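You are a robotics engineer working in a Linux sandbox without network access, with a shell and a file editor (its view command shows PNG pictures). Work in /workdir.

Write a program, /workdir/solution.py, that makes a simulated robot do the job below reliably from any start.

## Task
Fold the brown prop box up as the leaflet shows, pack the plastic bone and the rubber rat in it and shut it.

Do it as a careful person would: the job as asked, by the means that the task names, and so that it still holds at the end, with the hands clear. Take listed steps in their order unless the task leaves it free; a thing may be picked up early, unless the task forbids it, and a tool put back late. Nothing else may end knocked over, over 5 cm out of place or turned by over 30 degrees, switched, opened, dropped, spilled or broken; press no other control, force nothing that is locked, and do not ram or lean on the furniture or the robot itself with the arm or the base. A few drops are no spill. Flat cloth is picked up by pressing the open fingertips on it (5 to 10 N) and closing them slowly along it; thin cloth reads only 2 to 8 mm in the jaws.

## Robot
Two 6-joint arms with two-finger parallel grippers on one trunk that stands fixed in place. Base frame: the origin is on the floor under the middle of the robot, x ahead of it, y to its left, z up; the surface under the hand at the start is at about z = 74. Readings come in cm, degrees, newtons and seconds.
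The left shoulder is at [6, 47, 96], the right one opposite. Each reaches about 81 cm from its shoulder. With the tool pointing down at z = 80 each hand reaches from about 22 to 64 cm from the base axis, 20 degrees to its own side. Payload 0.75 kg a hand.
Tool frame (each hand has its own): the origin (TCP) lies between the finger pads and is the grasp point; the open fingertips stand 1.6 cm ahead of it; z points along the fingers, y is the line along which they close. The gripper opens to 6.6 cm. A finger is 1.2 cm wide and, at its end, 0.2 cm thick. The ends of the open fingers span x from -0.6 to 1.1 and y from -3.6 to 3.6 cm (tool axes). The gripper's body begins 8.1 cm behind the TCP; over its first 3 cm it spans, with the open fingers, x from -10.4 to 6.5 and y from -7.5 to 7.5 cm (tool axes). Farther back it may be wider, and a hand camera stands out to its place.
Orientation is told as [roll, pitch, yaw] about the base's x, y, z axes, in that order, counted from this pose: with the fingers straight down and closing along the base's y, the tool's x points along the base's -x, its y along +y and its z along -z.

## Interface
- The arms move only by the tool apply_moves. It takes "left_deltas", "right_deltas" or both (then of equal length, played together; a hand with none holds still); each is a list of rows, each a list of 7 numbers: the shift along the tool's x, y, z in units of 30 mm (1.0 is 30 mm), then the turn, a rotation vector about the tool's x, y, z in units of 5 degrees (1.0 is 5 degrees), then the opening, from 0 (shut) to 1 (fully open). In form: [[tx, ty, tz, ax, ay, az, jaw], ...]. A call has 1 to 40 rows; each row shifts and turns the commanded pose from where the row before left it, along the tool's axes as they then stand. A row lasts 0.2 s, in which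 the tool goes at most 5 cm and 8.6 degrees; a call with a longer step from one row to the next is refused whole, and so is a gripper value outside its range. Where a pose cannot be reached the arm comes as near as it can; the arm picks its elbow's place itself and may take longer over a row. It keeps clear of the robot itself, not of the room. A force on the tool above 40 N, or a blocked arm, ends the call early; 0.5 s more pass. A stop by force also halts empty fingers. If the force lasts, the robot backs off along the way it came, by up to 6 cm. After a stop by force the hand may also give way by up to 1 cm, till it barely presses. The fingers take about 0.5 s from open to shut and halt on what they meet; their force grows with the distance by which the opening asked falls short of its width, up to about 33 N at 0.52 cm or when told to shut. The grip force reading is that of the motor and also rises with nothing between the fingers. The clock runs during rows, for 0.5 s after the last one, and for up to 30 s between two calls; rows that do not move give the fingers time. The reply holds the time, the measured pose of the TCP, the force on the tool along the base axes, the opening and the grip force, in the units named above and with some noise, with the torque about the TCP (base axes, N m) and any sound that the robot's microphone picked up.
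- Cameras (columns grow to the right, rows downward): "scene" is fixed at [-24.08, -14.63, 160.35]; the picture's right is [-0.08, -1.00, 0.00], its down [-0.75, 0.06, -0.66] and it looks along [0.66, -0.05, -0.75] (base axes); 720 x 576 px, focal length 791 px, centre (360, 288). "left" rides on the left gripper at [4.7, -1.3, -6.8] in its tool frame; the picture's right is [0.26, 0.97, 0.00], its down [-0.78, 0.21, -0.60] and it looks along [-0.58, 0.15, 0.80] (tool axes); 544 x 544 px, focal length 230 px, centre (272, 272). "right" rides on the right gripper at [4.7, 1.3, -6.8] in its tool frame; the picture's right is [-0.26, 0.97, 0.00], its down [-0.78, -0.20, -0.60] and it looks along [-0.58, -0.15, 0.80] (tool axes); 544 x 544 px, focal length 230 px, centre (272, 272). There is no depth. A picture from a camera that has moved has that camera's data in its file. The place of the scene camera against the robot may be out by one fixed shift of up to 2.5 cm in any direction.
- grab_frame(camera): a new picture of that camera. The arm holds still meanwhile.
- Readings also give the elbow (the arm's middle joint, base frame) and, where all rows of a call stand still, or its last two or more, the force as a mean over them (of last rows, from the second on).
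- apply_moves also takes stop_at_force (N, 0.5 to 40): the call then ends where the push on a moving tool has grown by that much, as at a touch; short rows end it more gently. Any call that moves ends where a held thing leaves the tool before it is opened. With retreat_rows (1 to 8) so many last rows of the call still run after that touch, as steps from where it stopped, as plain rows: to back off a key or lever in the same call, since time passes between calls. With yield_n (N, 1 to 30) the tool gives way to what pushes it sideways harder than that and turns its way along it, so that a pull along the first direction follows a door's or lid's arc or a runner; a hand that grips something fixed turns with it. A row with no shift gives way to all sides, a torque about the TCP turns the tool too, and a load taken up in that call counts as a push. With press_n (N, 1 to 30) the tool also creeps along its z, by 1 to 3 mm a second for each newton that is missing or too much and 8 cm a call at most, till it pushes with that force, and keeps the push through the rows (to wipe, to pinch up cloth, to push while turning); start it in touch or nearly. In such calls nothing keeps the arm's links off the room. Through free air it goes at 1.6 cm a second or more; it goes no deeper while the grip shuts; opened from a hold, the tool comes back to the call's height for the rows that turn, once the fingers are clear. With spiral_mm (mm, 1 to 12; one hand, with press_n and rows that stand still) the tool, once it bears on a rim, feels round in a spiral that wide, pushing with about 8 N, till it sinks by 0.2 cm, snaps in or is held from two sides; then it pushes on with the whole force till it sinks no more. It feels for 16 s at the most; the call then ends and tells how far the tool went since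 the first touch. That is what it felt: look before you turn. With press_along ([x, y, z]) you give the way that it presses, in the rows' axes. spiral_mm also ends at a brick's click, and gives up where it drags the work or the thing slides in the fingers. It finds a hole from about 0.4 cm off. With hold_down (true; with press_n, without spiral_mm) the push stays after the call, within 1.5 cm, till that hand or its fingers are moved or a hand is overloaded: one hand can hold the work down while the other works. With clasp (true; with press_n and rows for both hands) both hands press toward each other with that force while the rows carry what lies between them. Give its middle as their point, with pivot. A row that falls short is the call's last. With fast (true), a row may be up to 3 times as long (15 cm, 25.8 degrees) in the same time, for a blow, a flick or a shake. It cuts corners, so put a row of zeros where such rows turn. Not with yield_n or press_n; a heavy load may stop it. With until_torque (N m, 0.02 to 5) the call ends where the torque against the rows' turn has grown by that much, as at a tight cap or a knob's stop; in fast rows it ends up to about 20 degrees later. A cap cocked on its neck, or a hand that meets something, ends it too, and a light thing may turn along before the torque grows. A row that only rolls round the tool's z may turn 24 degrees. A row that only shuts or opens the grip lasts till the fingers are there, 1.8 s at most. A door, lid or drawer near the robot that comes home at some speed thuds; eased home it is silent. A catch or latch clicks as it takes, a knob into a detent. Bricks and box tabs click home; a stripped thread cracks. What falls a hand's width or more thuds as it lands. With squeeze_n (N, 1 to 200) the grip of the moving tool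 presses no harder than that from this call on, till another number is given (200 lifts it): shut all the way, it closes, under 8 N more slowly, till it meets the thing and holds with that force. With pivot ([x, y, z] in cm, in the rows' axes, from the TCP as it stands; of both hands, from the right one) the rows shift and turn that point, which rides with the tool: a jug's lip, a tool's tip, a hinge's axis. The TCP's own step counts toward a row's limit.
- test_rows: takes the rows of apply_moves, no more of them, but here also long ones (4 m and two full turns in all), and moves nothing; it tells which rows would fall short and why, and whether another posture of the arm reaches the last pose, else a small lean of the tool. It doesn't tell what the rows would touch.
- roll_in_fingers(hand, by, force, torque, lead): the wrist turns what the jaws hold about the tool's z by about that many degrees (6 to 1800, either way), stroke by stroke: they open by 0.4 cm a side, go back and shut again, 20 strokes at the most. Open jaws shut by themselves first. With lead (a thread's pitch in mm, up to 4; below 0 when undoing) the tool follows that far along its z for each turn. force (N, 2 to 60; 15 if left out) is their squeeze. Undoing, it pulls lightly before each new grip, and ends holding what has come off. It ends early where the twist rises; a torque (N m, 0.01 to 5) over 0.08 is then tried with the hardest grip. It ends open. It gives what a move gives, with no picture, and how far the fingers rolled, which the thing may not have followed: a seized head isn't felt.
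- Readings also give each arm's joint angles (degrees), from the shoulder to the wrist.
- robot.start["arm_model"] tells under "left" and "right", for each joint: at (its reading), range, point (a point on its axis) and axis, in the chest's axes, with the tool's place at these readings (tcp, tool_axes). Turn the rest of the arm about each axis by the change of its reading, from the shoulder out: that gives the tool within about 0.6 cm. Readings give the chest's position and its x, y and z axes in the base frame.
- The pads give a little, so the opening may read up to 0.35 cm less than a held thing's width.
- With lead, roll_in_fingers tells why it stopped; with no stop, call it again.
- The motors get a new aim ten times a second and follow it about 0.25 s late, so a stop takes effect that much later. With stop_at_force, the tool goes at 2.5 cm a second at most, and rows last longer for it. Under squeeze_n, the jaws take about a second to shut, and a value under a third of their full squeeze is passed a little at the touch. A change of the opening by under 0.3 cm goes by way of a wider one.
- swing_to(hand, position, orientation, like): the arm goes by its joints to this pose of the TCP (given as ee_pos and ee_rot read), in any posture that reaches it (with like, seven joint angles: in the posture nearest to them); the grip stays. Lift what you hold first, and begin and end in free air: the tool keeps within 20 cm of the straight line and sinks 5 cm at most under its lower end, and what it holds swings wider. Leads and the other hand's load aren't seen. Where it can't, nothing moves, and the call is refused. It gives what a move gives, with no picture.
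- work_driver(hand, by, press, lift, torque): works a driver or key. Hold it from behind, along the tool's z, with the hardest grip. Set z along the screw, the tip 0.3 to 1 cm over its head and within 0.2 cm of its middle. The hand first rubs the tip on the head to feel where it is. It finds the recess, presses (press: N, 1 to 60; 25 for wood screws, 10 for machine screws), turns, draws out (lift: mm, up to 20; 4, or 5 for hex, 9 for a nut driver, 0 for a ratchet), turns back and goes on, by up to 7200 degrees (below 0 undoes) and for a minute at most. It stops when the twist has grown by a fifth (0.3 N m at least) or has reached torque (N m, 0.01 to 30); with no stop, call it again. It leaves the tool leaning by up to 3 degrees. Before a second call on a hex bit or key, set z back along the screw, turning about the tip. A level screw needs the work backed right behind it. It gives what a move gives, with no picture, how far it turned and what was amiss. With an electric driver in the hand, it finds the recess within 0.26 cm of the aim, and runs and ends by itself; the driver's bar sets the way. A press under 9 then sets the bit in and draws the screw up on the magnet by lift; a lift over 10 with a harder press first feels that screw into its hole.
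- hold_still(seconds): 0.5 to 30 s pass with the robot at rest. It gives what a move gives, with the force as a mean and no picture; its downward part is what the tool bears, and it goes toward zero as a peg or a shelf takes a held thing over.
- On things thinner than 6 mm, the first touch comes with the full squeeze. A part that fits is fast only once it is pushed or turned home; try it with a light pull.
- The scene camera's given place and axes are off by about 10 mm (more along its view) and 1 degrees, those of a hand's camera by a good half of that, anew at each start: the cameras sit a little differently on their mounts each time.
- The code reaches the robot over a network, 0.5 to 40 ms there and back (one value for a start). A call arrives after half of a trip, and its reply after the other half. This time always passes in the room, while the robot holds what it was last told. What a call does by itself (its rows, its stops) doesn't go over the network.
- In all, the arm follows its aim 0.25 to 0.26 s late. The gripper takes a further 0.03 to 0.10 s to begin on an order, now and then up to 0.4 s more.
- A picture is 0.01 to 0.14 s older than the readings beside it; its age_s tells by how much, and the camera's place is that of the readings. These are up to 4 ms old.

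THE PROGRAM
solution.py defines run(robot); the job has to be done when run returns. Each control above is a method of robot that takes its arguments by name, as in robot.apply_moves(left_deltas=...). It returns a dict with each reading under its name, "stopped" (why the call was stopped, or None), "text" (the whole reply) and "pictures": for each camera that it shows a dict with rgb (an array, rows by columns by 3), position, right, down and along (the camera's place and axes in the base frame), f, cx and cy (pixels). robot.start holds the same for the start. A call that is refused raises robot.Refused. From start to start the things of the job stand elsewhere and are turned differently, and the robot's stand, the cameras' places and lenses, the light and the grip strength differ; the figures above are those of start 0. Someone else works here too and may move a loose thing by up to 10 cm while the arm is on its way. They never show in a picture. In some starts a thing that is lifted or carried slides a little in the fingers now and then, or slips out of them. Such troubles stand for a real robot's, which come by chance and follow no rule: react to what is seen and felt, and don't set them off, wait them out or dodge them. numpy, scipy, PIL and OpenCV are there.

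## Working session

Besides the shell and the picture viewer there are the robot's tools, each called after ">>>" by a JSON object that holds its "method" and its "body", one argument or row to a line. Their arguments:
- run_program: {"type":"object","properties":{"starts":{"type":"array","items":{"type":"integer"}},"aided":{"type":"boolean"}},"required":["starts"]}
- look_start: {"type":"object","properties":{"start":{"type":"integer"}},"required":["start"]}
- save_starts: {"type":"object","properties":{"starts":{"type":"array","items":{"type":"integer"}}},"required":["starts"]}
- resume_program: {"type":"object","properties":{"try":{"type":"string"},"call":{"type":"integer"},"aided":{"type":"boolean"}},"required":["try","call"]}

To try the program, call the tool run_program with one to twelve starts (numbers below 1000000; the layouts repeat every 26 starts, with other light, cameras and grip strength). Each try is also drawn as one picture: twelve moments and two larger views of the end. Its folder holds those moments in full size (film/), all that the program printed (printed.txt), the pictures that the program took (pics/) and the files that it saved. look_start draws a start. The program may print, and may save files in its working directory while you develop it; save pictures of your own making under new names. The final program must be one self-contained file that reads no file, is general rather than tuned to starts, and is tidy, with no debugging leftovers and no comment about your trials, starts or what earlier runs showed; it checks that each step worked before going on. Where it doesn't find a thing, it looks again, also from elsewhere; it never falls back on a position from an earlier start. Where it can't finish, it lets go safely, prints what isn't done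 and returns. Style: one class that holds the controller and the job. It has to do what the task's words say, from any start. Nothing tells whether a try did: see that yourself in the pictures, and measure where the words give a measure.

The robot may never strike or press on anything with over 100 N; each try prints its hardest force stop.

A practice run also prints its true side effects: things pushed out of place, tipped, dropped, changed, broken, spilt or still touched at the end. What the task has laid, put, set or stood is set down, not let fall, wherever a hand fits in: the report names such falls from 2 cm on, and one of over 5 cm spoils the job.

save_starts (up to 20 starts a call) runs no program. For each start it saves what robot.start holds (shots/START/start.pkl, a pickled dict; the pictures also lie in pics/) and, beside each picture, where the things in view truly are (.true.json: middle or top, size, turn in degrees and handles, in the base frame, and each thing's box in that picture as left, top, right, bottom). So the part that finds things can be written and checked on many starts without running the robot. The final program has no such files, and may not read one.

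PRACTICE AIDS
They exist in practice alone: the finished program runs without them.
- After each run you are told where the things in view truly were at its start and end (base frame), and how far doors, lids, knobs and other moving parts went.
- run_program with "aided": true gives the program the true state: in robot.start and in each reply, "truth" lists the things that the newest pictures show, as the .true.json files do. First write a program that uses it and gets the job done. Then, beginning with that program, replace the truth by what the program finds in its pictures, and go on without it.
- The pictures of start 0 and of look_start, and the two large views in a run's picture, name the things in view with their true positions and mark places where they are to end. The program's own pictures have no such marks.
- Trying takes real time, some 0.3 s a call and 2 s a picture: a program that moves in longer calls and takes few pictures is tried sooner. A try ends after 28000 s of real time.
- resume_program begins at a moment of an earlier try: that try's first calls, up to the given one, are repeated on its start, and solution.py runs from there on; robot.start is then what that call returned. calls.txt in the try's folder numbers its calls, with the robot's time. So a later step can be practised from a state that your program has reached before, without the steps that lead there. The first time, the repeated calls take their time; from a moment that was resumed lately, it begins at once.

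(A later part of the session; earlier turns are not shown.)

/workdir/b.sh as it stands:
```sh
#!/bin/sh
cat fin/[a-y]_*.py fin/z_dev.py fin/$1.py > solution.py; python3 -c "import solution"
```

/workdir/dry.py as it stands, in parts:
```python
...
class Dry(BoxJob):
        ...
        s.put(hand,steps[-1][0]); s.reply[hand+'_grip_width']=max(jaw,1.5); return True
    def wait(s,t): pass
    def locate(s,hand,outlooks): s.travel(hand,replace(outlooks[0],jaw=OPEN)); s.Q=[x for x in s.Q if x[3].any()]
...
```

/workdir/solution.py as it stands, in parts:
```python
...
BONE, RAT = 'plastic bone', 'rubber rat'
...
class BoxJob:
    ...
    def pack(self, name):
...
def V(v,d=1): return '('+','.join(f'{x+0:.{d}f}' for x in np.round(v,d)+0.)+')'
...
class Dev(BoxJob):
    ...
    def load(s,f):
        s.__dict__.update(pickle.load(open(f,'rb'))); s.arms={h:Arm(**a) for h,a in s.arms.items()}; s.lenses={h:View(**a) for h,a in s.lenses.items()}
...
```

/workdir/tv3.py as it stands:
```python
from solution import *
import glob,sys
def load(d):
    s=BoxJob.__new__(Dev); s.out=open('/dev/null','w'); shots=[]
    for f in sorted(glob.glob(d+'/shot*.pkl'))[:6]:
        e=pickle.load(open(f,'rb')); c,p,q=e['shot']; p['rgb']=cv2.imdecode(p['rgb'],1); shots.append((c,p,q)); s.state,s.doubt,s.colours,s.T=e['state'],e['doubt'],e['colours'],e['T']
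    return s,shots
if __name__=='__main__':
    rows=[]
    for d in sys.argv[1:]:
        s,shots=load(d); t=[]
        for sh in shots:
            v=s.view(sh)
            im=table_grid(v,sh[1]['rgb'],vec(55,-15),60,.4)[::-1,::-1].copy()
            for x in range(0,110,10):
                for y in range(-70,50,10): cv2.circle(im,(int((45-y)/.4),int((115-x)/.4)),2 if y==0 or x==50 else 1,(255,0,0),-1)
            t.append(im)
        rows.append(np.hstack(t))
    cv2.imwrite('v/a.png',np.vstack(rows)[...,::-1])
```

```bash
cd /workdir; cat fin/i_pack.py; cat t1.py; cat lg.py
```

```text
    # ------------------------------------------------------------ the bone and the rat

    def sight(self, name, shot, middle, half):
        """Look for a loose thing in a shot and note where it is."""
        view = self.view(shot)
        score, pose = find_item(view, name, middle, half) if view else (0, None)
        if score > ITEM_SEEN:
            self.items[name] = pose
        return score > ITEM_SEEN

    def find_thing(self, name):
        """Search for a loose thing: where it last was, then all over the table, with either hand's camera."""
        places = [pose[:2] for pose in [self.items.pop(name, None)] if pose is not None] + [vec(38, 12), vec(56, 14), vec(46, -12)]
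        for height, place, hand in product((14, 22), places, HANDS):
            origin, frame = self.frame()
            postures = [q for _, q in self.overviews(hand, (place - origin[:2]) @ frame[:2, :2], (height,))]
            if postures:
                self.park(HANDS[hand == 'left'])
                self.swing(hand, min(postures, key=lambda q: abs(q[3:] - [0, 80, 90 * (height > 14)]).sum()), OPEN)
                if self.sight(name, self.shoot(hand), place, 22):
                    return
        raise Stuck(f'the {name} is nowhere to be seen')

    def in_the_way(self, name):
        """Points on the raised card and on the other things, in the base frame."""
        origin, frame = self.frame()
        others = [pose for other, pose in self.items.items() if other != name] + [self.from_box(pose) for pose in self.packed.values()]
        bodies = [np.c_[item_points(pose) + side * polar(pose[2] + 90), [TABLE_Z + 2] * 5] for pose in others for side in (-1.2, 1.2)]
        return cKDTree(np.vstack([origin + raised_card(self.state[STATE['folds']]) @ frame.T, *bodies]))

    def from_box(self, pose):
        origin, frame = self.frame()
        return vec(*(origin[:2] + frame[:2, :2] @ pose[:2]), pose[2] + self.state[STATE['box']][2])

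    def plan_carry(self, name, spots, merits, hands=HANDS):
        """The best way to take a thing to one of some spots: its margin, the hand, the spot and the hand's poses."""
        twists = np.repeat([0, -20, 20], 2)
        picks, obstacles, plans = self.items[name] + np.outer(twists + [0, 180] * 3, [0, 0, 1]), self.in_the_way(name), []
        for hand in hands:
            role = grasp_role(hand)
            margin = np.minimum(self.role_margins(role, picks, obstacles)[:, None], self.role_margins(role, spots, obstacles))
            spin = wrap(spots[:, 2] - picks[:, 2:])
            worth = np.minimum(margin, 2) + role.merits + (merits - .003 * abs(spin) - .02 * abs(twists)[:, None])[..., None]
            for i, j, k in zip(*np.unravel_index(np.argsort(-worth, None)[:60], worth.shape)):
                path = picks[i] + np.linspace(0, 1, 7)[:, None] * vec(*(spots[j] - picks[i])[:2], spin[i, j])
                ways = [role.means[k].raised(7.5).carried(*box_frame(pose)) for pose in path]
                margins, q = self.arm_margin(hand, np.array([w.tcp for w in ways]), np.array([w.R for w in ways]), 3, 59.5)
                if margins.min() > min(0, margin[i, j, k]) - .5 and abs(np.diff(q, axis=0)).max() < 60:
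                    plans.append((worth[i, j, k], margin[i, j, k], hand, path[-1], [self.in_box(w) for w in ways]))
                    break
        return max(plans, key=lambda plan: plan[0])[1:] if plans else (-9, None, None, None)

    def inspect(self, hand, way):
        """A shot of the place of a grasp, with the hand turned about as for the grasp."""
        choices = list(product((0, 15, -15, 30, -30), (11, 15, 19)))
        ways = [viewing(way.p[:2], way.R @ about(1, tilt), height, .28) for tilt, height in choices]
        costs = [abs(tilt) / 30 + height / 8 + 15 * max(0, w.R[2] @ [-.3, 0, .95] + .8) for (tilt, height), w in zip(choices, ways)]
        self.travel(hand, ways[np.argmin(costs - 4 * np.minimum(self.in_the_clear(hand, ways), 0))])
        return self.shoot(hand)

    def pick_up(self, hand, pick):
        """Come down round a thing, a little to one side if a finger lands on it, and shut the fingers."""
        closing, fingers = pick.R[:, 1], pick.R[:, 2]
        self.travel(hand, pick.raised(7.5, jaw=OPEN))
        for aside in (0, 1, -1):
            grasp = pick.shifted(-aside * np.copysign(1, closing[2]) * closing * [1, 1, 0], jaw=OPEN)
            around = grasp.raised(1.6 * abs(closing[2]))
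            self.move(hand, around.shifted(UP - 2.5 * fingers))
            self.move(hand, around, step=1)
            if self.here(hand, measured=True).p[2] < around.p[2] + .8:
                break
        self.move(hand, replace(grasp, jaw=0, rows=4), replace(grasp, jaw=0, rows=4), squeeze_n=16, learn=False)

    def carry(self, name, destinations, floor=0.):
        """Take a thing to the best of the spots that `destinations` gives, and note where it ends up."""
        for _ in range(4):
            margin, hand, spot, ways = self.plan_carry(name, *destinations())
            if margin < -2:
                return
            if hand not in self.studied:
                self.study(hand, 7)
                continue
            self.park(HANDS[hand == 'left'])
            before = self.items[name]
            if not self.sight(name, self.inspect(hand, ways[0]), before[:2], 14):
                self.find_thing(name)
            if np.linalg.norm((self.items[name] - before)[:2]) < 3:
                break
        margin, hand, spot, ways = self.plan_carry(name, *destinations(), hands=[hand])
        if margin < -2:
            return
        place = ways[-1].raised(floor - 7.4)
        self.pick_up(hand, ways[0].raised(-7.5))
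        wide = min(self.width(hand) + 1.8, 5.4)
        for leg in (ways[:1], ways[1:], [place.raised(2), place]):
            if .7 < self.width(hand) < 5:
                if floor and leg[-1] is place:
                    self.look(hand, slack=0)
                self.move(hand, *(replace(way, jaw=0) for way in leg), step=3)
        if not .7 < self.width(hand) < 5:
            here = self.here(hand)
            self.move(hand, replace(here, jaw=wide, rows=3), here.raised(max(1, 10 - here.p[2]), jaw=wide))
            self.items[name] = self.from_box(vec(*here.p[:2], 0))
            self.find_thing(name)
            return
        self.items[name] = self.from_box(vec(*place.p[:2], spot[2] - self.state[STATE['box']][2]))
        self.move(hand, replace(place, jaw=0, rows=2), replace(place, jaw=wide, rows=4), place.raised(7, jaw=wide), place.raised(10, jaw=OPEN))
        self.disturbed(.3, 1)
        shot = self.inspect(hand, place)
        if floor:
            self.update(shot)
        self.sight(name, shot, self.items[name][:2], 6)

    def swept(self, route):
        """The zones that steps need, each with the poses that the box takes for it and on the way there."""
        last = self.state[STATE['box']]
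        for name, pose in route.items():
            yield self.steps[name].zone, pose[None]
            if (pose != last).any():
                yield self.steps[name].footprint, np.linspace(last, pose, 6)
            last = pose

    def resting_places(self, name, route):
        """Spots on the table where a thing is out of the way of all that is to come, and their merits."""
        spots = np.array(list(product(range(26, 68, 2), range(-30, 36, 2), range(0, 180, 30))), float)
        points = spots[:, None, :2] + np.arange(-4, 4.1, 2)[:, None] * polar(spots[:, 2]).T[:, None]
        gap = np.minimum(2 * floor_plan(self.table, points) - 5, 2 * floor_plan(self.room, points) - 9).min(1)
        for pose in (pose for other, pose in self.items.items() if other != name):
            gap = np.minimum(gap, 2 * cKDTree(item_points(pose)).query(points)[0].min(1) - 10)
        for zone, poses in self.swept(route):
            for pose in poses:
                hopeful = gap > -2
                gap[hopeful] = np.minimum(gap[hopeful], self.item_gap(zone, pose, points[hopeful]))
        merits = .6 * np.minimum(gap, 5) - .08 * np.linalg.norm(spots[:, :2] - SHOULDER['left'][:2], axis=1)
        best = np.argsort(-merits)[:80]
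        return np.vstack([spots[best], spots[best] + [0, 0, 180]]), np.tile(merits[best], 2)

    def clear_way(self, route):
        """Move aside a thing that lies in the way of a route's first step.  True if one was handled."""
        first = dict(list(route.items())[:1])
        for name, pose in self.items.items():
            if self.moves[name] < 4 and min(self.item_gap(zone, poses, item_points(pose)).min() for zone, poses in self.swept(first)) < .8:
                self.moves[name] += 1
                self.carry(name, partial(self.resting_places, name, route))
                return True
        return False

    def slots(self):
        """Spots in the tray, clear of the wings and the flap that are to come down into it and of what is packed."""
        spots = np.array([(x, -1.3, yaw + half) for x in (-3.2, -2.6, 2.6, 3.2) for yaw in (80, 90, 100) for half in (0, 180)])
        gaps = np.array([min([tray_margin(spot)] + [cKDTree(item_points(pose)).query(item_points(spot))[0].min() - 4.4
                                                    for pose in self.packed.values()]) for spot in spots])
        return np.array([self.from_box(spot) for spot in spots]), np.minimum(gaps, 1) + 3 * np.minimum(gaps, 0)

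    def pack(self, name):
        for attempt in range(6):
            if self.plan_carry(name, *self.slots())[0] < .3 and attempt in (0, 2):
                self.carry(name, partial(self.resting_places, name, self.route('lid')))
                continue
            self.carry(name, self.slots, floor=.3)
            origin, frame = self.frame()
            pose = vec(*((self.items[name][:2] - origin[:2]) @ frame[:2, :2]), self.items[name][2] - self.state[STATE['box']][2])
            if tray_margin(pose) > -.8:
                self.packed[name] = pose
                del self.items[name]
                return
        raise Stuck(f'the {name} cannot be put in the box')
from dry import *
import collections
tray={'left side':82,'right side':82,'left front ear':78,'right front ear':78,'left back ear':84,'right back ear':84}
lock={**tray,'left side':90,'right side':90,'front wall':90,'wall top':92,'inner wall':88}; wings={**lock,'left lid wing':96,'right lid wing':96,'lid flap':68}
def fw(s):
    left,holder=s.arrange('front wall',Across.front_outlooks); s.hold('right',holder,25); s.locate('left',left.front_outlooks())
    try: s.lift_front_wall(left)
    except Stuck as e:
        if 'reach' in str(e): raise
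    s.roll_in(left); s.pull_home(left); s.lift_off('right')
def shut(s): s.lid_is_shut=lambda:True; s.shut()
def wt(s): s.bend_wall_top()
def cr(n,sch): return lambda s:(lambda f:(s.stroke(f,0,10),s.stroke(f,35,10,on_to=125),s.overbend(f,68,sch,1)))(s.arrange(n,Flap.outlooks)[0])
J={'left side':({},cr('left side',WALL_BENDING)),'right side':({},cr('right side',WALL_BENDING)),'left lid wing':(lock,cr('left lid wing',WING_BENDING)),'right lid wing':(lock,cr('right lid wing',WING_BENDING)),
'lid flap':(lock,cr('lid flap',WING_BENDING[:3])),'wall top':({**tray,'wall top':8},wt),'front wall':({**tray,'wall top':50},fw),'back wall':(wings,lambda s:s.raise_back_wall()),'lid':({**wings,'back wall':28},shut)}
for e in tray:
    if 'ear' in e: J[e]=({**tray,e:0},lambda s,e=e:s.turn_ear(e))
rng=np.random.default_rng(0); s0=Dry((40,-20,0))
for name in sys.argv[1:] or J:
    folds,work=J[name]; m=s0.step_margin(STEPS[name],STATIONS); ok=np.flatnonzero(m>1); res=collections.Counter(); ex=[]
    for i in rng.choice(ok,14):
        s=Dry(STATIONS[i],folds); s.play_=s.play; allq=[]
        s.play=lambda h,st,**k:(allq.extend([] if k.get('smooth') else [(joint_margin(x[0]),abs(x[0]-y[0]).max(),x[0]) for x,y in zip(st[1:],st)]),s.play_(h,st,**k))[1]
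        try: work(s); r='ok'
        except Stuck as e: r=str(e)[-14:]
        if 'reach' in r: ex.append((STATIONS[i],s.rec[-1][0],s.rec[-1][1].p.round(),s.arms[s.rec[-1][0]].q.round()))
        elif min(x[0] for x in allq)<3.1 or max(x[1] for x in allq)>22: r='limit'; ex.append((STATIONS[i],'lim',min(allq,key=lambda x:x[0])[2].round(),max(allq,key=lambda x:x[1])[1:][1].round()))
        res[r]+=1
    print(name,len(ok),dict(res),*ex[:2],flush=True)
# compact log: python3 lg.py run [first call [last call]]
import sys,re
run=sys.argv[1]; a=int(sys.argv[2]) if len(sys.argv)>2 else 0; b=int(sys.argv[3]) if len(sys.argv)>3 else 9999; out=''
KEY={2:'ls',3:'rs',4:'lfe',5:'rfe',6:'lbe',7:'rbe',8:'wt iw',9:'fw',10:'llw',11:'rlw',12:'lf',13:'bw l',16:'bw l'}; st=0; last=None
for l in open(f'/workdir/runs/{run}/log.txt'):
    m=re.match(r'#(\d+) (.*)',l)
    if not m: out+='\n'+l.rstrip(); continue
    n,t=int(m[1]),m[2].strip()
    if re.match(r'== \d',t): st=int(t.split()[1])
    if not a<=n<=b or re.match(r'[lr] \(',t): continue
    if t.startswith('look'):
        f=[x for x in re.findall(r'\w+=-?\d+~\d+(?:/-?\d+)?',t) if x.split('=')[0] in KEY.get(st,'').split()]
        sh=re.findall(r'\d+:\d\.\d+',t)
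        if 'BAD' in t: out+=f' [#{n} BAD {t[5]} {sh[-1] if sh else ""}]'
        elif f and f!=last: out+=' '+','.join(re.sub(r'^\w+=' if st not in(8,13,16) else '^$','',re.sub(r'~[012]\b','',x)) for x in f); last=f
        continue
    if re.match(r'== \d',t): out+=f'\n#{n} {st}{KEY.get(st,"").split(" ")[0]}:'
    elif t.startswith('=='): out+=f' #{n} '+t[3:]
    else:
        t=re.sub(r'stroke .*peak None',r'x',t); t=re.sub(r'stroke (\S+) .*',r'S',t); t=re.sub(r'overbend .*','O',t); t=re.sub(r'stopped in row \d+ \((.)\w+\): ',r'\1:',t).replace('the held thing left the tool','left').replace(' -> ','>')
        out+=' |'+t[:110].replace(' N  ','').replace('F at ','F')
print(out[1:])
```

```bash
cd /workdir; cat fin/g_plan.py
```

```text
    # ------------------------------------------------------------ looking about

    def role_margins(self, role, poses, obstacles=None):
        """The margin of each of a role's options (columns) with its work at each of some poses (rows)."""
        origin, frame = box_frame(poses)
        tcp, tool = origin[:, None] + role.tcps @ np.swapaxes(frame, 1, 2), frame[:, None] @ role.tools
        margin, q = self.arm_margin(role.hand, tcp, tool, role.ways[0].jaw, role.reach)
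        if obstacles:
            centres, radii = hand_balls(tcp, tool, role.ways[0].jaw)
            margin = np.minimum(margin, 1 + 2 * (obstacles.query(centres, distance_upper_bound=7)[0] - radii).min(-1))
        wrapped = np.maximum.reduceat(q[..., 5], role.starts, 1) - np.minimum.reduceat(q[..., 5], role.starts, 1) > 215
        return np.minimum.reduceat(margin, role.starts, 1) - 9 * wrapped

    def in_the_clear(self, hand, ways):
        """Those of some poses in the box frame that the hand can take in free air, with their margins."""
        goals = [way.carried(*self.frame()) for way in ways]
        return self.air_margin(hand, [(goal.tcp, goal.R) for goal in goals], OPEN) - 1.5

    def overviews(self, hand, target, heights):
        """Poses from which a hand's camera sees a point of the box frame well, with the joint angles for them."""
        tools = [aim(lean(*down), vec(*polar(yaw), 0)) for down in [(0, 0), *product(range(0, 360, 60), (20, 38))] for yaw in range(0, 360, 30)]
        ways = [viewing(target, tool, height) for tool in tools if tool[2] @ [-.4, 0, .9] < -.66 for height in heights]
        margins = self.in_the_clear(hand, ways)
        found = [(way, self.solve(hand, way)) for way, margin in zip(ways, margins) if margin > min(1.5, margins.max() - 1)]
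        return [(way, q) for way, q in found if q is not None]

    def study(self, hand, count):
        """Look at the box from very different postures, which shows where the hand truly is against its readings."""
        self.studied.add(hand)
        self.park(HANDS[hand == 'left'])
        targets = ((0, 0), (0, -16)) if hand == 'right' else ((0, 4), (0, 12))
        postures = np.array([q for target in targets for _, q in self.overviews(hand, target, (9, 14))])
        if not len(postures):
            return
        steepness = [forward(hand, q)[1][2] @ [.4, 0, -.9] for q in postures]
        chosen, weight = [postures[np.argmax(steepness)]], vec(1, 1, 1, 1.5, 1.5, .5)
        while len(chosen) < count:
            chosen.append(postures[np.linalg.norm((postures[:, None] - chosen) * weight, axis=-1).min(1).argmax()])
        for q in chosen[:1] + sorted(chosen[1:], key=lambda q: q[5] * (1 if chosen[0][5] < 0 else -1)):
            self.swing(hand, q, OPEN)
            self.look(hand)

    def best_outlook(self, hand, outlooks):
        """Of some poses, and those higher up or nearer the box's middle, the one in the clear that shows the work best."""
        lens, spot, ways = self.lenses[hand], outlooks[0].p * [1, 1, 0], []
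        for way, inward, height in product(outlooks, (0, 4, 8), (0, 3, 6, 10)):
            ways.append(way.shifted(height * UP - inward * unit(spot + [0, 2, 0]), jaw=OPEN))
        margins = self.in_the_clear(hand, ways)

        def cost(way):
            view = replace(lens, axes=lens.axes @ way.R.T, eye=way.tcp + way.R @ lens.eye)
            return shortcoming(view, self.state[STATE['folds']], self.spread('folds'), spot) + .07 * np.linalg.norm(way.p - ways[0].p)

        return min((way for way, margin in zip(ways, margins) if margin > min(0, margins.max() - .1)), key=cost)

    def locate(self, hand, outlooks):
        """Look at the box with the hand turned as it will work; if that fails, from elsewhere."""
        here, near = self.here(hand), outlooks[0]
        if self.fresh == hand and np.linalg.norm(here.p - near.p) < 14 and np.linalg.norm(rotvec(here.R.T @ near.R)) < 25:
            return
        self.travel(hand, self.best_outlook(hand, outlooks))
        if not self.look(hand):
            self.find_box(hand)
            self.travel(hand, self.best_outlook(hand, outlooks))
            self.look(hand)

    def find_box(self, hand, slack=10):
        for height in (15, 21, 26):
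            postures = [q for _, q in self.overviews(hand, (0, -2), (height,))]
            for sign in (1, -1) if postures else ():
                self.swing(hand, min(postures, key=lambda q: abs(q[5] + 60 * sign) + abs(q[3]) + abs(q[4] - 80)), OPEN)
                if self.look(hand, slack=slack):
                    return
                slack = 22
        if not self.look('scene', slack=slack):
            raise Stuck('the box cannot be made out')

    def survey(self):
        """Find the box, the two things and the free part of the table."""
        for hand in ('right', 'left'):
            self.draw_back(hand)
        shots = [self.shoot('scene')]
        found = self.update(shots[0])
        for x, y, tilt, flip in ((37, -42, -25, 1), (39, -25, 0, 1), (40, -12, 20, 1), (40, -4, 42, 1), (37, -8, 32, -1)):
            self.swing('right', joints_for('right', vec(x, y, 104), aim(lean(90, tilt), vec(-flip, 0, 0))), OPEN)
            shots.append(self.shoot('right'))
            found |= self.update(shots[-1])
        if not found:
            self.find_box('right')
        views = [self.view(shot) for shot in shots if shot[0] in self.colours]
        sightings = {name: max((find_item(v, name, vec(48, 2), 30) for v in views), key=lambda x: x[0]) for name in (RAT, BONE)}
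        self.items = {name: pose for name, (score, pose) in sightings.items() if score > ITEM_SEEN}
        self.table, self.room = map_room(views, np.vstack([self.card_points()[:, :2], *map(item_points, self.items.values())]))
        for name in sightings.keys() - self.items.keys():
            self.find_thing(name)

    # ------------------------------------------------------------ where the box should lie

    def place_margin(self, step, poses):
        """How well the box lies on the table at some poses, as far as a step needs."""
        origin, frame = box_frame(poses)
        support, card = (origin[:, None, :2] + points[:, :2] @ np.swapaxes(frame[:, :2, :2], 1, 2) for points in (step.support, step.outline))
        return np.min([2 * floor_plan(self.table, support).min(1), floor_plan(self.table, card).min(1) + 9,
                       floor_plan(self.room, card).min(1) - 1.5, card[..., 1].min(1) + 62,
                       (card[..., 0] - np.where(step.outline[:, 2] > 1, 21, 17)).min(1)], 0)

    def step_margin(self, step, poses):
        margin = self.place_margin(step, poses)
        for role in step.roles:
            hopeful = np.flatnonzero(margin > -4)
            for part in np.array_split(hopeful, len(hopeful) // 400 + 1) if len(hopeful) else ():
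                margin[part] = np.minimum(margin[part], self.role_margins(role, poses[part]).max(1))
        return margin

    @staticmethod
    def item_gap(zone, poses, points):
        """The gap between a zone in the box frame, at some poses, and a thing along `points`."""
        local = (points - poses[..., None, :2]) @ about(2, poses[..., 2])[..., :2, :2]
        return zone.query(local, distance_upper_bound=12)[0].min(-1) - 2.3

    def route(self, name):
        """Where the box should lie for this step and each later one: well within reach, with few moves."""
        names = list(self.steps)[list(self.steps).index(name):]
        poses, values, value = np.vstack([self.state[STATE['box']], STATIONS]), [], np.zeros(1)
        for step in map(self.steps.get, names[::-1]):
            if step not in self.margins:
                grid = self.step_margin(step, STATIONS).reshape([len(axis) for axis in STATION_GRID])
                self.margins[step] = (grid - .3 * np.minimum(4, grid - minimum_filter(grid, 3))).ravel()
            margin = np.r_[self.step_margin(step, poses[:1]), self.margins[step]]
            cost = .12 * np.maximum(3 - margin, 0) ** 2 + 2 * np.maximum(.3 - margin, 0)
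            for item in self.items.values():
                cost += .3 * (self.item_gap(step.zone, poses, item_points(item)) < 1.5)
            cost[0] -= .7 * (step is self.steps[name] and margin[0] > .8)
            value = cost + np.minimum(value, value.min() + 1.3)
            values.insert(0, value)
        chosen = [0]
        for value in values:
            effort = abs(poses - poses[chosen[-1]]) @ [.01, .01, .02]
            chosen.append(np.argmin(value + effort + (effort > 0)))
        return dict(zip(names, poses[chosen[1:]]))

    def choose(self, name):
        """The best means for each role of a step, with the box where it is."""
        pose = self.state[STATE['box']][None]
        return [role.means[np.argmax(np.minimum(self.role_margins(role, pose)[0], 2.5) + role.merits)] for role in self.steps[name].roles]

    def arrange(self, name, outlooks):
        """Bring the box to where a step can be done, clear the way and have a close look; gives the means for the step."""
        step = self.steps[name]
        hand = step.roles[0].hand
        for attempt in range(6):
            route = self.route(name)
            if self.clear_way(route):
                continue
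            if attempt < 5 and (route[name] != self.state[STATE['box']]).any():
                self.drag(route[name])
                continue
            if hand not in self.studied:
                self.study(hand, 7)
            self.park(HANDS[hand == 'left'])
            before = self.state[STATE['box']].copy()
            self.locate(hand, outlooks(*self.choose(name)))
            if abs(self.state[STATE['box']] - before) @ [1, 1, .3] < 1.5:
                break
        if self.step_margin(step, self.state[STATE['box']][None])[0] < -2:
            raise Stuck(f'there is no room to fold the {name}')
        return self.choose(name)

    def drag_path(self, goal, pinched):
        """Poses from here to a goal; a card that is only pressed on turns only while it slides, so it goes round in circles."""
        start = self.state[STATE['box']]
        change = goal - start
        laps = 0 if pinched else np.ceil(max(0, abs(change[2]) / 1.5 - np.linalg.norm(change[:2]) - 3) / 14)
        t = np.linspace(0, 1, 8 + 12 * int(laps))[:, None]
        return start + t * change + 2.2 * np.hstack([1 - cos(360 * laps * t), sin(360 * laps * t), 0 * t])

    def drag(self, goal):
        """Slide the box over the table: by a raised side wall, or else with both open fingertips pressed on it."""
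        self.park('left')
        folds = self.state[STATE['folds']]
        ways = wall_pinches(folds)
        pinched = bool(ways)
        obstacles = cKDTree(raised_card(folds))
        role = Role('right', [(way, [way, way.raised(7)], -2 * (1 + way.R[2, 2])) for way in ways or blank_presses()
                              if clearance(way, obstacles) > .6])
        path = self.drag_path(goal, pinched)
        origin, frame = box_frame(path)
        support = floor_plan(self.table, origin[:, None] + np.array([way.p for way in role.means]) @ np.swapaxes(frame, 1, 2))
        margins = np.minimum(self.role_margins(role, path), support - 4 + 99 * pinched)
        way = role.means[np.argmax(margins.min(0).clip(None, 3) + role.merits)]
        self.locate('right', [way.raised(7)])
        self.approach('right', way.raised(6))
        if pinched:
            self.approach('right', way)
            held = way.raised(.15, jaw=0)
            self.move('right', replace(held, rows=6), squeeze_n=12, learn=False)
        else:
            held = replace(way, push=-14 * UP)
            self.touch_down('right', held)
        self.move('right', *(self.in_box(held.carried(*box_frame(pose))) for pose in self.drag_path(goal, pinched)), step=1.2, smooth=True)
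        self.state[STATE['box']] = goal
        self.move('right', replace(way, rows=4), way.raised(1.3, rows=3), way.raised(7), learn=False)
        self.disturbed(*((.8, 2) if pinched else (1.5, 7)))
        self.locate('right', [way.raised(7)])

    def touch_down(self, hand, way):
        """Come down on the card and press as `way` says."""
        self.approach(hand, way.raised(1))
        self.move(hand, replace(way, push=-3 * UP, rows=3), replace(way, rows=4))

    def lift_off(self, hand, height=10):
        way = self.here(hand)
        self.move(hand, way.raised(0, rows=4), way.raised(1.3, rows=3), way.raised(height), learn=False)
```

```bash
cd /workdir; ./b.sh x2; python3 -m pyflakes solution.py 2>&1 | head; sed -i 's/s.stroke(f,0,10),s.stroke(f,35,10,on_to=125)/s.stroke(f,0,10,-.6),s.stroke(f,35,10,-.6,on_to=125)/' t1.py; sed -i 's/    def wait(s,t): pass/    def wait(s,t): pass\n    def width(s,h): return s.arms[h].jaw+1.2/' dry.py; time timeout 500 python3 t1.py "left side" "left lid wing" "wall top" "lid flap" 2>&1 | tail -20; cat tp1.py
```

```text
python3.13: No module named pyflakes
left side 158 {'ok': 13, 'limit': 1} (array([ 40., -26.,  18.]), 'lim', array([ 32.,  49.,  74., -10.,  63., -75.]), array([ 36.,  33., 110., -60.,  19., -20.]))
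left lid wing 739 {'ok': 13, 'limit': 1} (array([ 52., -22., -12.]), 'lim', array([ -2.,  32., 126., 160.,  24., -61.]), array([ -4.,  32., 114.,  84.,  12.,  17.]))
wall top 218 {'limit': 2, 'ok': 12} (array([ 46., -12.,  18.]), 'lim', array([39., 54., 70., 45., 51., -7.]), array([-45.,  23., 115., -82.,  18.,  12.])) (array([ 40., -16.,  12.]), 'lim', array([ 40.,  43.,  94.,  56.,  39., -16.]), array([-50.,  23., 115., -80.,  18.,  11.]))
lid flap 1369 {'ok': 14}
from tv3 import *
t0=time.time(); steps=plan_steps(); print('steps',time.time()-t0,[(n,[len(r.means) for r in st.roles]) for n,st in steps.items()])
for k in sys.argv[1:]:
    s=BoxJob.__new__(BoxJob); s.steps=steps; s.margins={}; s.table,s.room,s.items,s.state=pickle.load(open(f'v/map{k}.pkl','rb'))
    t0=time.time(); r=s.route('left side'); t1=time.time(); s.route('left side')
    print(k,V(s.state[66:69],0),f'{t1-t0:.1f}s {time.time()-t1:.2f}s'); last=None; o=''
    for n,p in r.items():
        if last is None or (p!=last).any(): o+='\n   '+V(p,0)
        last=p; o+=f" {short(n)}{s.step_margin(steps[n],p[None])[0]:.1f}/{s.margins[steps[n]].max():.0f}"+''.join(i[-1] for i,q in s.items.items() if s.item_gap(steps[n].zone,p,item_points(q))<1.5)
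    print(o[1:])
real	0m12.111s
user	0m12.135s
sys	0m0.164s
```

```bash
cd /workdir; cat > t18.py <<'E'
from dry import *
tray={'left side':90,'right side':90,'left front ear':88,'right front ear':88,'left back ear':84,'right back ear':84,'front wall':90,'wall top':92,'inner wall':88,'left lid wing':96,'right lid wing':96,'lid flap':68,'back wall':28}
class D(Dry):
    def shoot(s,c): return None
    def sight(s,n,shot,m,h): print(' sight',n,V(s.items[n])); return True
    def look(s,*a,**k): return True
    def update(s,*a,**k): return True
    def width(s,h): return 3.
for k,pose in ((7,(44,-12,0)),(15,(42,-14,6))):
    try: s=D(pose,tray,k)
    except FileNotFoundError as e: print(e); continue
    s.items=pickle.load(open(f'/workdir/v/map{k}.pkl','rb'))[2]
    for n in (RAT,BONE): s.pack(n); print(s.packed)
E
timeout 500 python3 t18.py; ls v/map*; python3 - <<'E'
import ast,builtins
src=open('/workdir/solution.py').read()
import symtable
t=symtable.symtable(src,'s','exec')
g={s.get_name() for s in t.get_symbols() if s.is_assigned() or s.is_imported() or s.is_namespace()}
def walk(t):
    for s in t.get_symbols():
        if s.is_global() and s.is_referenced() and s.get_name() not in g and not hasattr(builtins,s.get_name()): print(t.get_name(),s.get_name())
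    for c in t.get_children(): walk(c)
walk(t)
E
```

```text
 sight rubber rat (57.6,9.8,132.0)
 sight rubber rat (36.0,14.0,240.0)
 sight rubber rat (36.0,14.0,240.0)
 sight rubber rat (46.6,-13.3,440.0)
{'rubber rat': array([  2.6,  -1.3, 440. ])}
 sight plastic bone (43.2,11.0,60.0)
 sight plastic bone (40.8,-13.3,80.0)
{'rubber rat': array([  2.6,  -1.3, 440. ]), 'plastic bone': array([-3.2, -1.3, 80. ])}
[Errno 2] No such file or directory: '/workdir/v/map15.pkl'
v/map0.pkl
v/map1.pkl
v/map12.pkl
v/map17.pkl
v/map20.pkl
v/map23.pkl
v/map24.pkl
v/map7.pkl
v/maps.png
```

```bash
cd /workdir; for d in runs/05[5-9]* runs/06[0-1]*; do echo $d $(stat -c %y $d/state0.pkl 2>/dev/null | cut -c12-19) $(stat -c %y $d/log.txt | cut -c12-19) $(tail -1 $d/log.txt | cut -c1-80); done; nproc; free -g | head -2; df -h /workdir | tail -1; du -sh runs
```

```text
runs/055_start26 03:57:49
runs/055_start27 03:57:47
runs/055_start33 03:58:06
runs/055_start38 03:58:03
runs/055_start43 03:57:47
runs/055_start46 03:58:05
runs/055_start49 03:57:47
runs/055_start50 03:58:05
runs/056_start15 04:13:30 04:28:31 #257 == END t=678 real=901
runs/056_start7 04:13:29 04:33:02 #332 == END t=855 real=1173
runs/057_start1 04:41:58 05:16:25 #517 == END t=1527 real=2067 False []
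runs/057_start12 04:41:57 04:57:21 #263 == END t=689 real=924 False []
runs/057_start15 04:41:56 04:47:27 #99 == END t=272 real=332 False []
runs/057_start7 04:41:54 04:46:53 #82 == END t=245 real=299 False []
runs/058_start1 05:21:21 05:59:49 #697 == END t=1690 real=2308 False []
runs/058_start12 05:21:21 06:11:03 #904 == END t=2329 real=2981 False []
runs/058_start15 05:21:21 06:15:33 #880 == END t=2413 real=3252 True ['rubber rat', 'plastic bone']
runs/058_start7 05:21:16 06:06:09 #824 == END t=2146 real=2692 False []
runs/059_start15
runs/060_start7 06:51:32 #541 look r ok 99:0.79 99:0.81 (38,-7,7)e(0.1,-0.1,-0.6) ls=90~0/90 rs=91~1/90
runs/061_start7 07:00:56 #542 look r ok 113:0.85 (39,-7,9)e(0.2,-0.1,0.1) llw=15~4/13
2
               total        used        free      shared  buff/cache   available
Mem:               3           0           3           0           0           3
/dev/vda        252G  5.2G   77G   7% /
3.6G	runsstat: cannot statx 'runs/059_start15/log.txt': No such file or directory
tail: cannot open 'runs/059_start15/log.txt' for reading: No such file or directory
```

>>> {"method": "run_program", "body": {
  "starts": [1,7,12,16,23,0,20,24,9,17],
  "aided": true
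}}

```text
start 1: the program ran to its end; ended at 488 s after 213 calls; force stops 3, the hardest at 40 N; side effects: none; picture: runs/065_start1/film.png
truly, at the start (base frame, cm): brown prop box middle [38.3, -3.8, 74.1], turned 178.0 degrees; plastic bone middle [53.4, 24.5, 75.2], turned -149.0 degrees; brown prop box inside top [38.3, -4.0, 74.3], turned 178.0 degrees; rubber rat middle [65.6, 14.7, 75.3], turned 86.0 degrees; brown prop box right side middle [27.7, -3.5, 74.1], turned to 0.0 degrees (shut 90.0, open 0.0); brown prop box right back ear middle [27.4, -14.6, 74.1], turned to 0.0 degrees (shut 90.0, open 0.0); brown prop box back wall middle [38.0, -14.9, 74.1], turned to -0.0 degrees (shut 90.0, open 0.0); brown prop box right front ear middle [28.0, 7.7, 74.1], turned to -0.0 degrees (shut 90.0, open 0.0); brown prop box front wall middle [38.6, 7.3, 74.1], turned to -0.0 degrees (shut 90.0, open 0.0); brown prop box right lid wing middle [28.1, -25.6, 74.1], turned to 0.0 degrees (shut 90.0, open 0.0); brown prop box wall top middle [38.6, 10.1, 74.1], turned to -0.0 degrees (shut 90.0, open 0.0); brown prop box lid middle [37.7, -25.5, 74.1], turned to 0.0 degrees (shut 90.0, open 0.0); brown prop box left side middle [48.9, -4.1, 74.1], turned to 0.0 degrees (shut 90.0, open 0.0); brown prop box left back ear middle [48.6, -15.1, 74.1], turned to 0.0 degrees (shut 90.0, open 0.0); brown prop box inner wall middle [38.7, 12.9, 74.1], turned to 0.0 degrees (shut 90.0, open 0.0); brown prop box left front ear middle [49.2, 7.2, 74.1], turned to -0.0 degrees (shut 90.0, open 0.0)
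truly, at the end (base frame, cm): brown prop box middle [36.8, -25.2, 74.1], turned -166.0 degrees; plastic bone middle [53.4, 24.5, 75.2], turned -149.0 degrees; brown prop box inside top [36.8, -25.4, 74.3], turned -166.0 degrees; rubber rat middle [65.6, 14.7, 75.3], turned 86.0 degrees; brown prop box right lid wing middle [32.8, -48.9, 74.2], turned to 0.2 degrees (shut 90.0, open 0.0); brown prop box right back ear middle [29.2, -38.5, 74.2], turned to 0.3 degrees (shut 90.0, open 0.0); brown prop box lid middle [42.1, -46.3, 74.1], turned to -0.0 degrees (shut 90.0, open 0.0); brown prop box back wall middle [39.5, -36.0, 74.1], turned to -0.0 degrees (shut 90.0, open 0.0); brown prop box right side middle [26.5, -27.8, 74.2], turned to 0.5 degrees (shut 90.0, open 0.0); brown prop box lid flap middle [44.5, -56.1, 74.2], turned to 0.0 degrees (shut 90.0, open 0.0); brown prop box left back ear middle [49.0, -33.6, 76.0], turned to 0.1 degrees (shut 90.0, open 0.0); brown prop box left lid wing middle [51.5, -44.3, 74.2], turned to 0.3 degrees (shut 90.0, open 0.0); brown prop box left side middle [46.3, -22.8, 76.0], turned to 47.5 degrees (shut 90.0, open 0.0); brown prop box right front ear middle [23.8, -16.9, 74.2], turned to 0.2 degrees (shut 90.0, open 0.0); brown prop box front wall middle [34.1, -14.4, 74.2], turned to 0.2 degrees (shut 90.0, open 0.0)
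truly, parts that move: brown prop box right side turns from 90 (shut) to 0 (open) degrees: 0 at the start, 0 to 0.5 on the way, 0.5 at the end; brown prop box right back ear turns from 90 (shut) to 0 (open) degrees: 0 at the start, 0 to 0.4 on the way, 0.3 at the end; brown prop box back wall turns from 90 (shut) to 0 (open) degrees: -0 at the start, -0.1 to 0.2 on the way, -0 at the end; brown prop box right front ear turns from 90 (shut) to 0 (open) degrees: -0 at the start, -0 to 0.2 on the way, 0.2 at the end; brown prop box front wall turns from 90 (shut) to 0 (open) degrees: -0 at the start, -0 to 0.3 on the way, 0.2 at the end; brown prop box right lid wing turns from 90 (shut) to 0 (open) degrees: 0 at the start, 0 to 0.2 on the way, 0.2 at the end; brown prop box wall top turns from 90 (shut) to 0 (open) degrees: -0 at the start, -0 to -0 on the way, -0 at the end; brown prop box lid turns from 90 (shut) to 0 (open) degrees: 0 at the start, -0.1 to 0.1 on the way, -0 at the end
Not done: raising the left side; raising the right side; turning the left front ear in; turning the right front ear in; turning the left back ear in; turning the right back ear in; creasing the top of the front wall; locking the front wall; raising the left lid wing; raising the right lid wing; creasing the lid flap; raising the back wall; packing the rubber rat; packing the plastic bone; shutting the lid

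start 7: the program ran to its end; ended at 557 s after 233 calls; force stops 3, the hardest at 42 N; side effects: none; picture: runs/065_start7/film.png
truly, at the start (base frame, cm): brown prop box middle [49.1, -19.3, 74.1], turned 168.0 degrees; plastic bone middle [43.5, 10.1, 75.2], turned 59.0 degrees; brown prop box inside top [49.1, -19.5, 74.3], turned 168.0 degrees; rubber rat middle [57.7, 8.7, 75.3], turned 136.0 degrees; brown prop box right back ear middle [36.5, -28.0, 74.1], turned to 0.0 degrees (shut 90.0, open 0.0); brown prop box back wall middle [46.8, -30.2, 74.1], turned to -0.0 degrees (shut 90.0, open 0.0); brown prop box right lid wing middle [35.2, -38.9, 74.1], turned to 0.0 degrees (shut 90.0, open 0.0); brown prop box right side middle [38.7, -17.1, 74.1], turned to 0.0 degrees (shut 90.0, open 0.0); brown prop box lid middle [44.6, -40.6, 74.1], turned to 0.0 degrees (shut 90.0, open 0.0); brown prop box right front ear middle [41.0, -6.1, 74.1], turned to -0.0 degrees (shut 90.0, open 0.0); brown prop box left back ear middle [57.2, -32.3, 74.1], turned to 0.0 degrees (shut 90.0, open 0.0); brown prop box left lid wing middle [54.0, -42.9, 74.1], turned to 0.0 degrees (shut 90.0, open 0.0); brown prop box lid flap middle [42.6, -50.5, 74.1], turned to 0.0 degrees (shut 90.0, open 0.0); brown prop box left side middle [59.5, -21.5, 74.1], turned to 0.0 degrees (shut 90.0, open 0.0); brown prop box inner wall middle [52.5, -3.0, 74.1], turned to 0.0 degrees (shut 90.0, open 0.0); brown prop box front wall middle [51.4, -8.4, 74.1], turned to -0.0 degrees (shut 90.0, open 0.0)
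truly, at the end (base frame, cm): brown prop box middle [36.6, -24.1, 74.1], turned 177.0 degrees; plastic bone middle [43.5, 10.1, 75.2], turned 59.0 degrees; brown prop box inside top [36.6, -24.2, 74.3], turned 177.0 degrees; rubber rat middle [57.7, 8.7, 75.3], turned 136.0 degrees; brown prop box right lid wing middle [25.8, -45.5, 74.2], turned to 0.0 degrees (shut 90.0, open 0.0); brown prop box lid middle [35.4, -45.7, 74.2], turned to -0.0 degrees (shut 90.0, open 0.0); brown prop box right back ear middle [25.4, -34.5, 74.2], turned to 0.1 degrees (shut 90.0, open 0.0); brown prop box back wall middle [36.0, -35.2, 74.2], turned to 0.0 degrees (shut 90.0, open 0.0); brown prop box lid flap middle [34.8, -55.9, 74.2], turned to 0.0 degrees (shut 90.0, open 0.0); brown prop box left lid wing middle [44.9, -46.6, 74.2], turned to 0.4 degrees (shut 90.0, open 0.0); brown prop box left back ear middle [46.1, -35.7, 75.6], turned to 0.2 degrees (shut 90.0, open 0.0); brown prop box right side middle [26.0, -23.4, 74.2], turned to 0.4 degrees (shut 90.0, open 0.0); brown prop box left side middle [46.7, -24.6, 75.6], turned to 36.3 degrees (shut 90.0, open 0.0); brown prop box right front ear middle [26.7, -12.2, 74.2], turned to 0.2 degrees (shut 90.0, open 0.0); brown prop box front wall middle [37.3, -12.9, 74.2], turned to 0.3 degrees (shut 90.0, open 0.0)
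truly, parts that move: brown prop box right back ear turns from 90 (shut) to 0 (open) degrees: 0 at the start, 0 to 0.3 on the way, 0.1 at the end; brown prop box back wall turns from 90 (shut) to 0 (open) degrees: -0 at the start, -0 to 0.2 on the way, 0 at the end; brown prop box right lid wing turns from 90 (shut) to 0 (open) degrees: 0 at the start, 0 to 0 on the way, 0 at the end; brown prop box right side turns from 90 (shut) to 0 (open) degrees: 0 at the start, 0 to 0.4 on the way, 0.4 at the end; brown prop box lid turns from 90 (shut) to 0 (open) degrees: 0 at the start, -0.2 to 0 on the way, -0 at the end; brown prop box right front ear turns from 90 (shut) to 0 (open) degrees: -0 at the start, -0 to 0.3 on the way, 0.2 at the end; brown prop box left back ear turns from 90 (shut) to 0 (open) degrees: 0 at the start, 0 to 0.3 on the way, 0.2 at the end; brown prop box left lid wing turns from 90 (shut) to 0 (open) degrees: 0 at the start, 0 to 0.5 on the way, 0.4 at the end
Not done: raising the left side; raising the right side; turning the left front ear in; turning the right front ear in; turning the left back ear in; turning the right back ear in; creasing the top of the front wall; locking the front wall; raising the left lid wing; raising the right lid wing; creasing the lid flap; raising the back wall; packing the rubber rat; packing the plastic bone; shutting the lid

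start 12: the program ran to its end; ended at 768 s after 365 calls; force stops 0; side effects: none; picture: runs/065_start12/film.png
truly, at the start (base frame, cm): brown prop box middle [46.2, 4.3, 74.1], turned 144.0 degrees; plastic bone middle [33.8, 26.1, 75.2], turned -17.0 degrees; brown prop box inside top [46.1, 4.2, 74.3], turned 144.0 degrees; rubber rat middle [53.6, 26.6, 75.3], turned 10.0 degrees; brown prop box right back ear middle [31.1, 1.7, 74.1], turned to 0.0 degrees (shut 90.0, open 0.0); brown prop box back wall middle [39.6, -4.6, 74.1], turned to -0.0 degrees (shut 90.0, open 0.0); brown prop box right side middle [37.6, 10.6, 74.1], turned to 0.0 degrees (shut 90.0, open 0.0); brown prop box right lid wing middle [25.3, -7.7, 74.1], turned to 0.0 degrees (shut 90.0, open 0.0); brown prop box lid middle [33.3, -13.1, 74.1], turned to 0.0 degrees (shut 90.0, open 0.0); brown prop box left back ear middle [48.1, -10.9, 74.1], turned to 0.0 degrees (shut 90.0, open 0.0); brown prop box right front ear middle [44.3, 19.7, 74.1], turned to -0.0 degrees (shut 90.0, open 0.0); brown prop box left lid wing middle [40.8, -19.1, 74.1], turned to 0.0 degrees (shut 90.0, open 0.0); brown prop box left side middle [54.7, -2.0, 74.1], turned to 0.0 degrees (shut 90.0, open 0.0); brown prop box lid flap middle [27.2, -21.3, 74.1], turned to 0.0 degrees (shut 90.0, open 0.0); brown prop box front wall middle [52.8, 13.3, 74.1], turned to -0.0 degrees (shut 90.0, open 0.0); brown prop box wall top middle [54.4, 15.5, 74.1], turned to -0.0 degrees (shut 90.0, open 0.0)
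truly, at the end (base frame, cm): brown prop box middle [41.5, -14.5, 74.2], turned 148.0 degrees; plastic bone middle [33.8, 26.1, 75.2], turned -17.0 degrees; brown prop box inside top [41.5, -14.7, 74.3], turned 148.0 degrees; rubber rat middle [27.4, 17.9, 75.3], turned 82.0 degrees; brown prop box lid flap middle [24.8, -41.6, 74.2], turned to 0.1 degrees (shut 90.0, open 0.0); brown prop box left lid wing middle [38.1, -38.3, 74.2], turned to 0.3 degrees (shut 90.0, open 0.0); brown prop box lid middle [30.1, -33.0, 74.1], turned to 0.0 degrees (shut 90.0, open 0.0); brown prop box right lid wing middle [21.8, -28.2, 74.2], turned to 0.3 degrees (shut 90.0, open 0.0); brown prop box left back ear middle [44.3, -29.3, 75.6], turned to 0.3 degrees (shut 90.0, open 0.0); brown prop box back wall middle [35.7, -24.0, 74.2], turned to -0.0 degrees (shut 90.0, open 0.0); brown prop box right back ear middle [26.7, -18.4, 74.2], turned to 0.3 degrees (shut 90.0, open 0.0); brown prop box right front ear middle [38.4, 0.6, 74.2], turned to 0.3 degrees (shut 90.0, open 0.0); brown prop box left side middle [50.2, -19.8, 75.6], turned to 35.7 degrees (shut 90.0, open 0.0)
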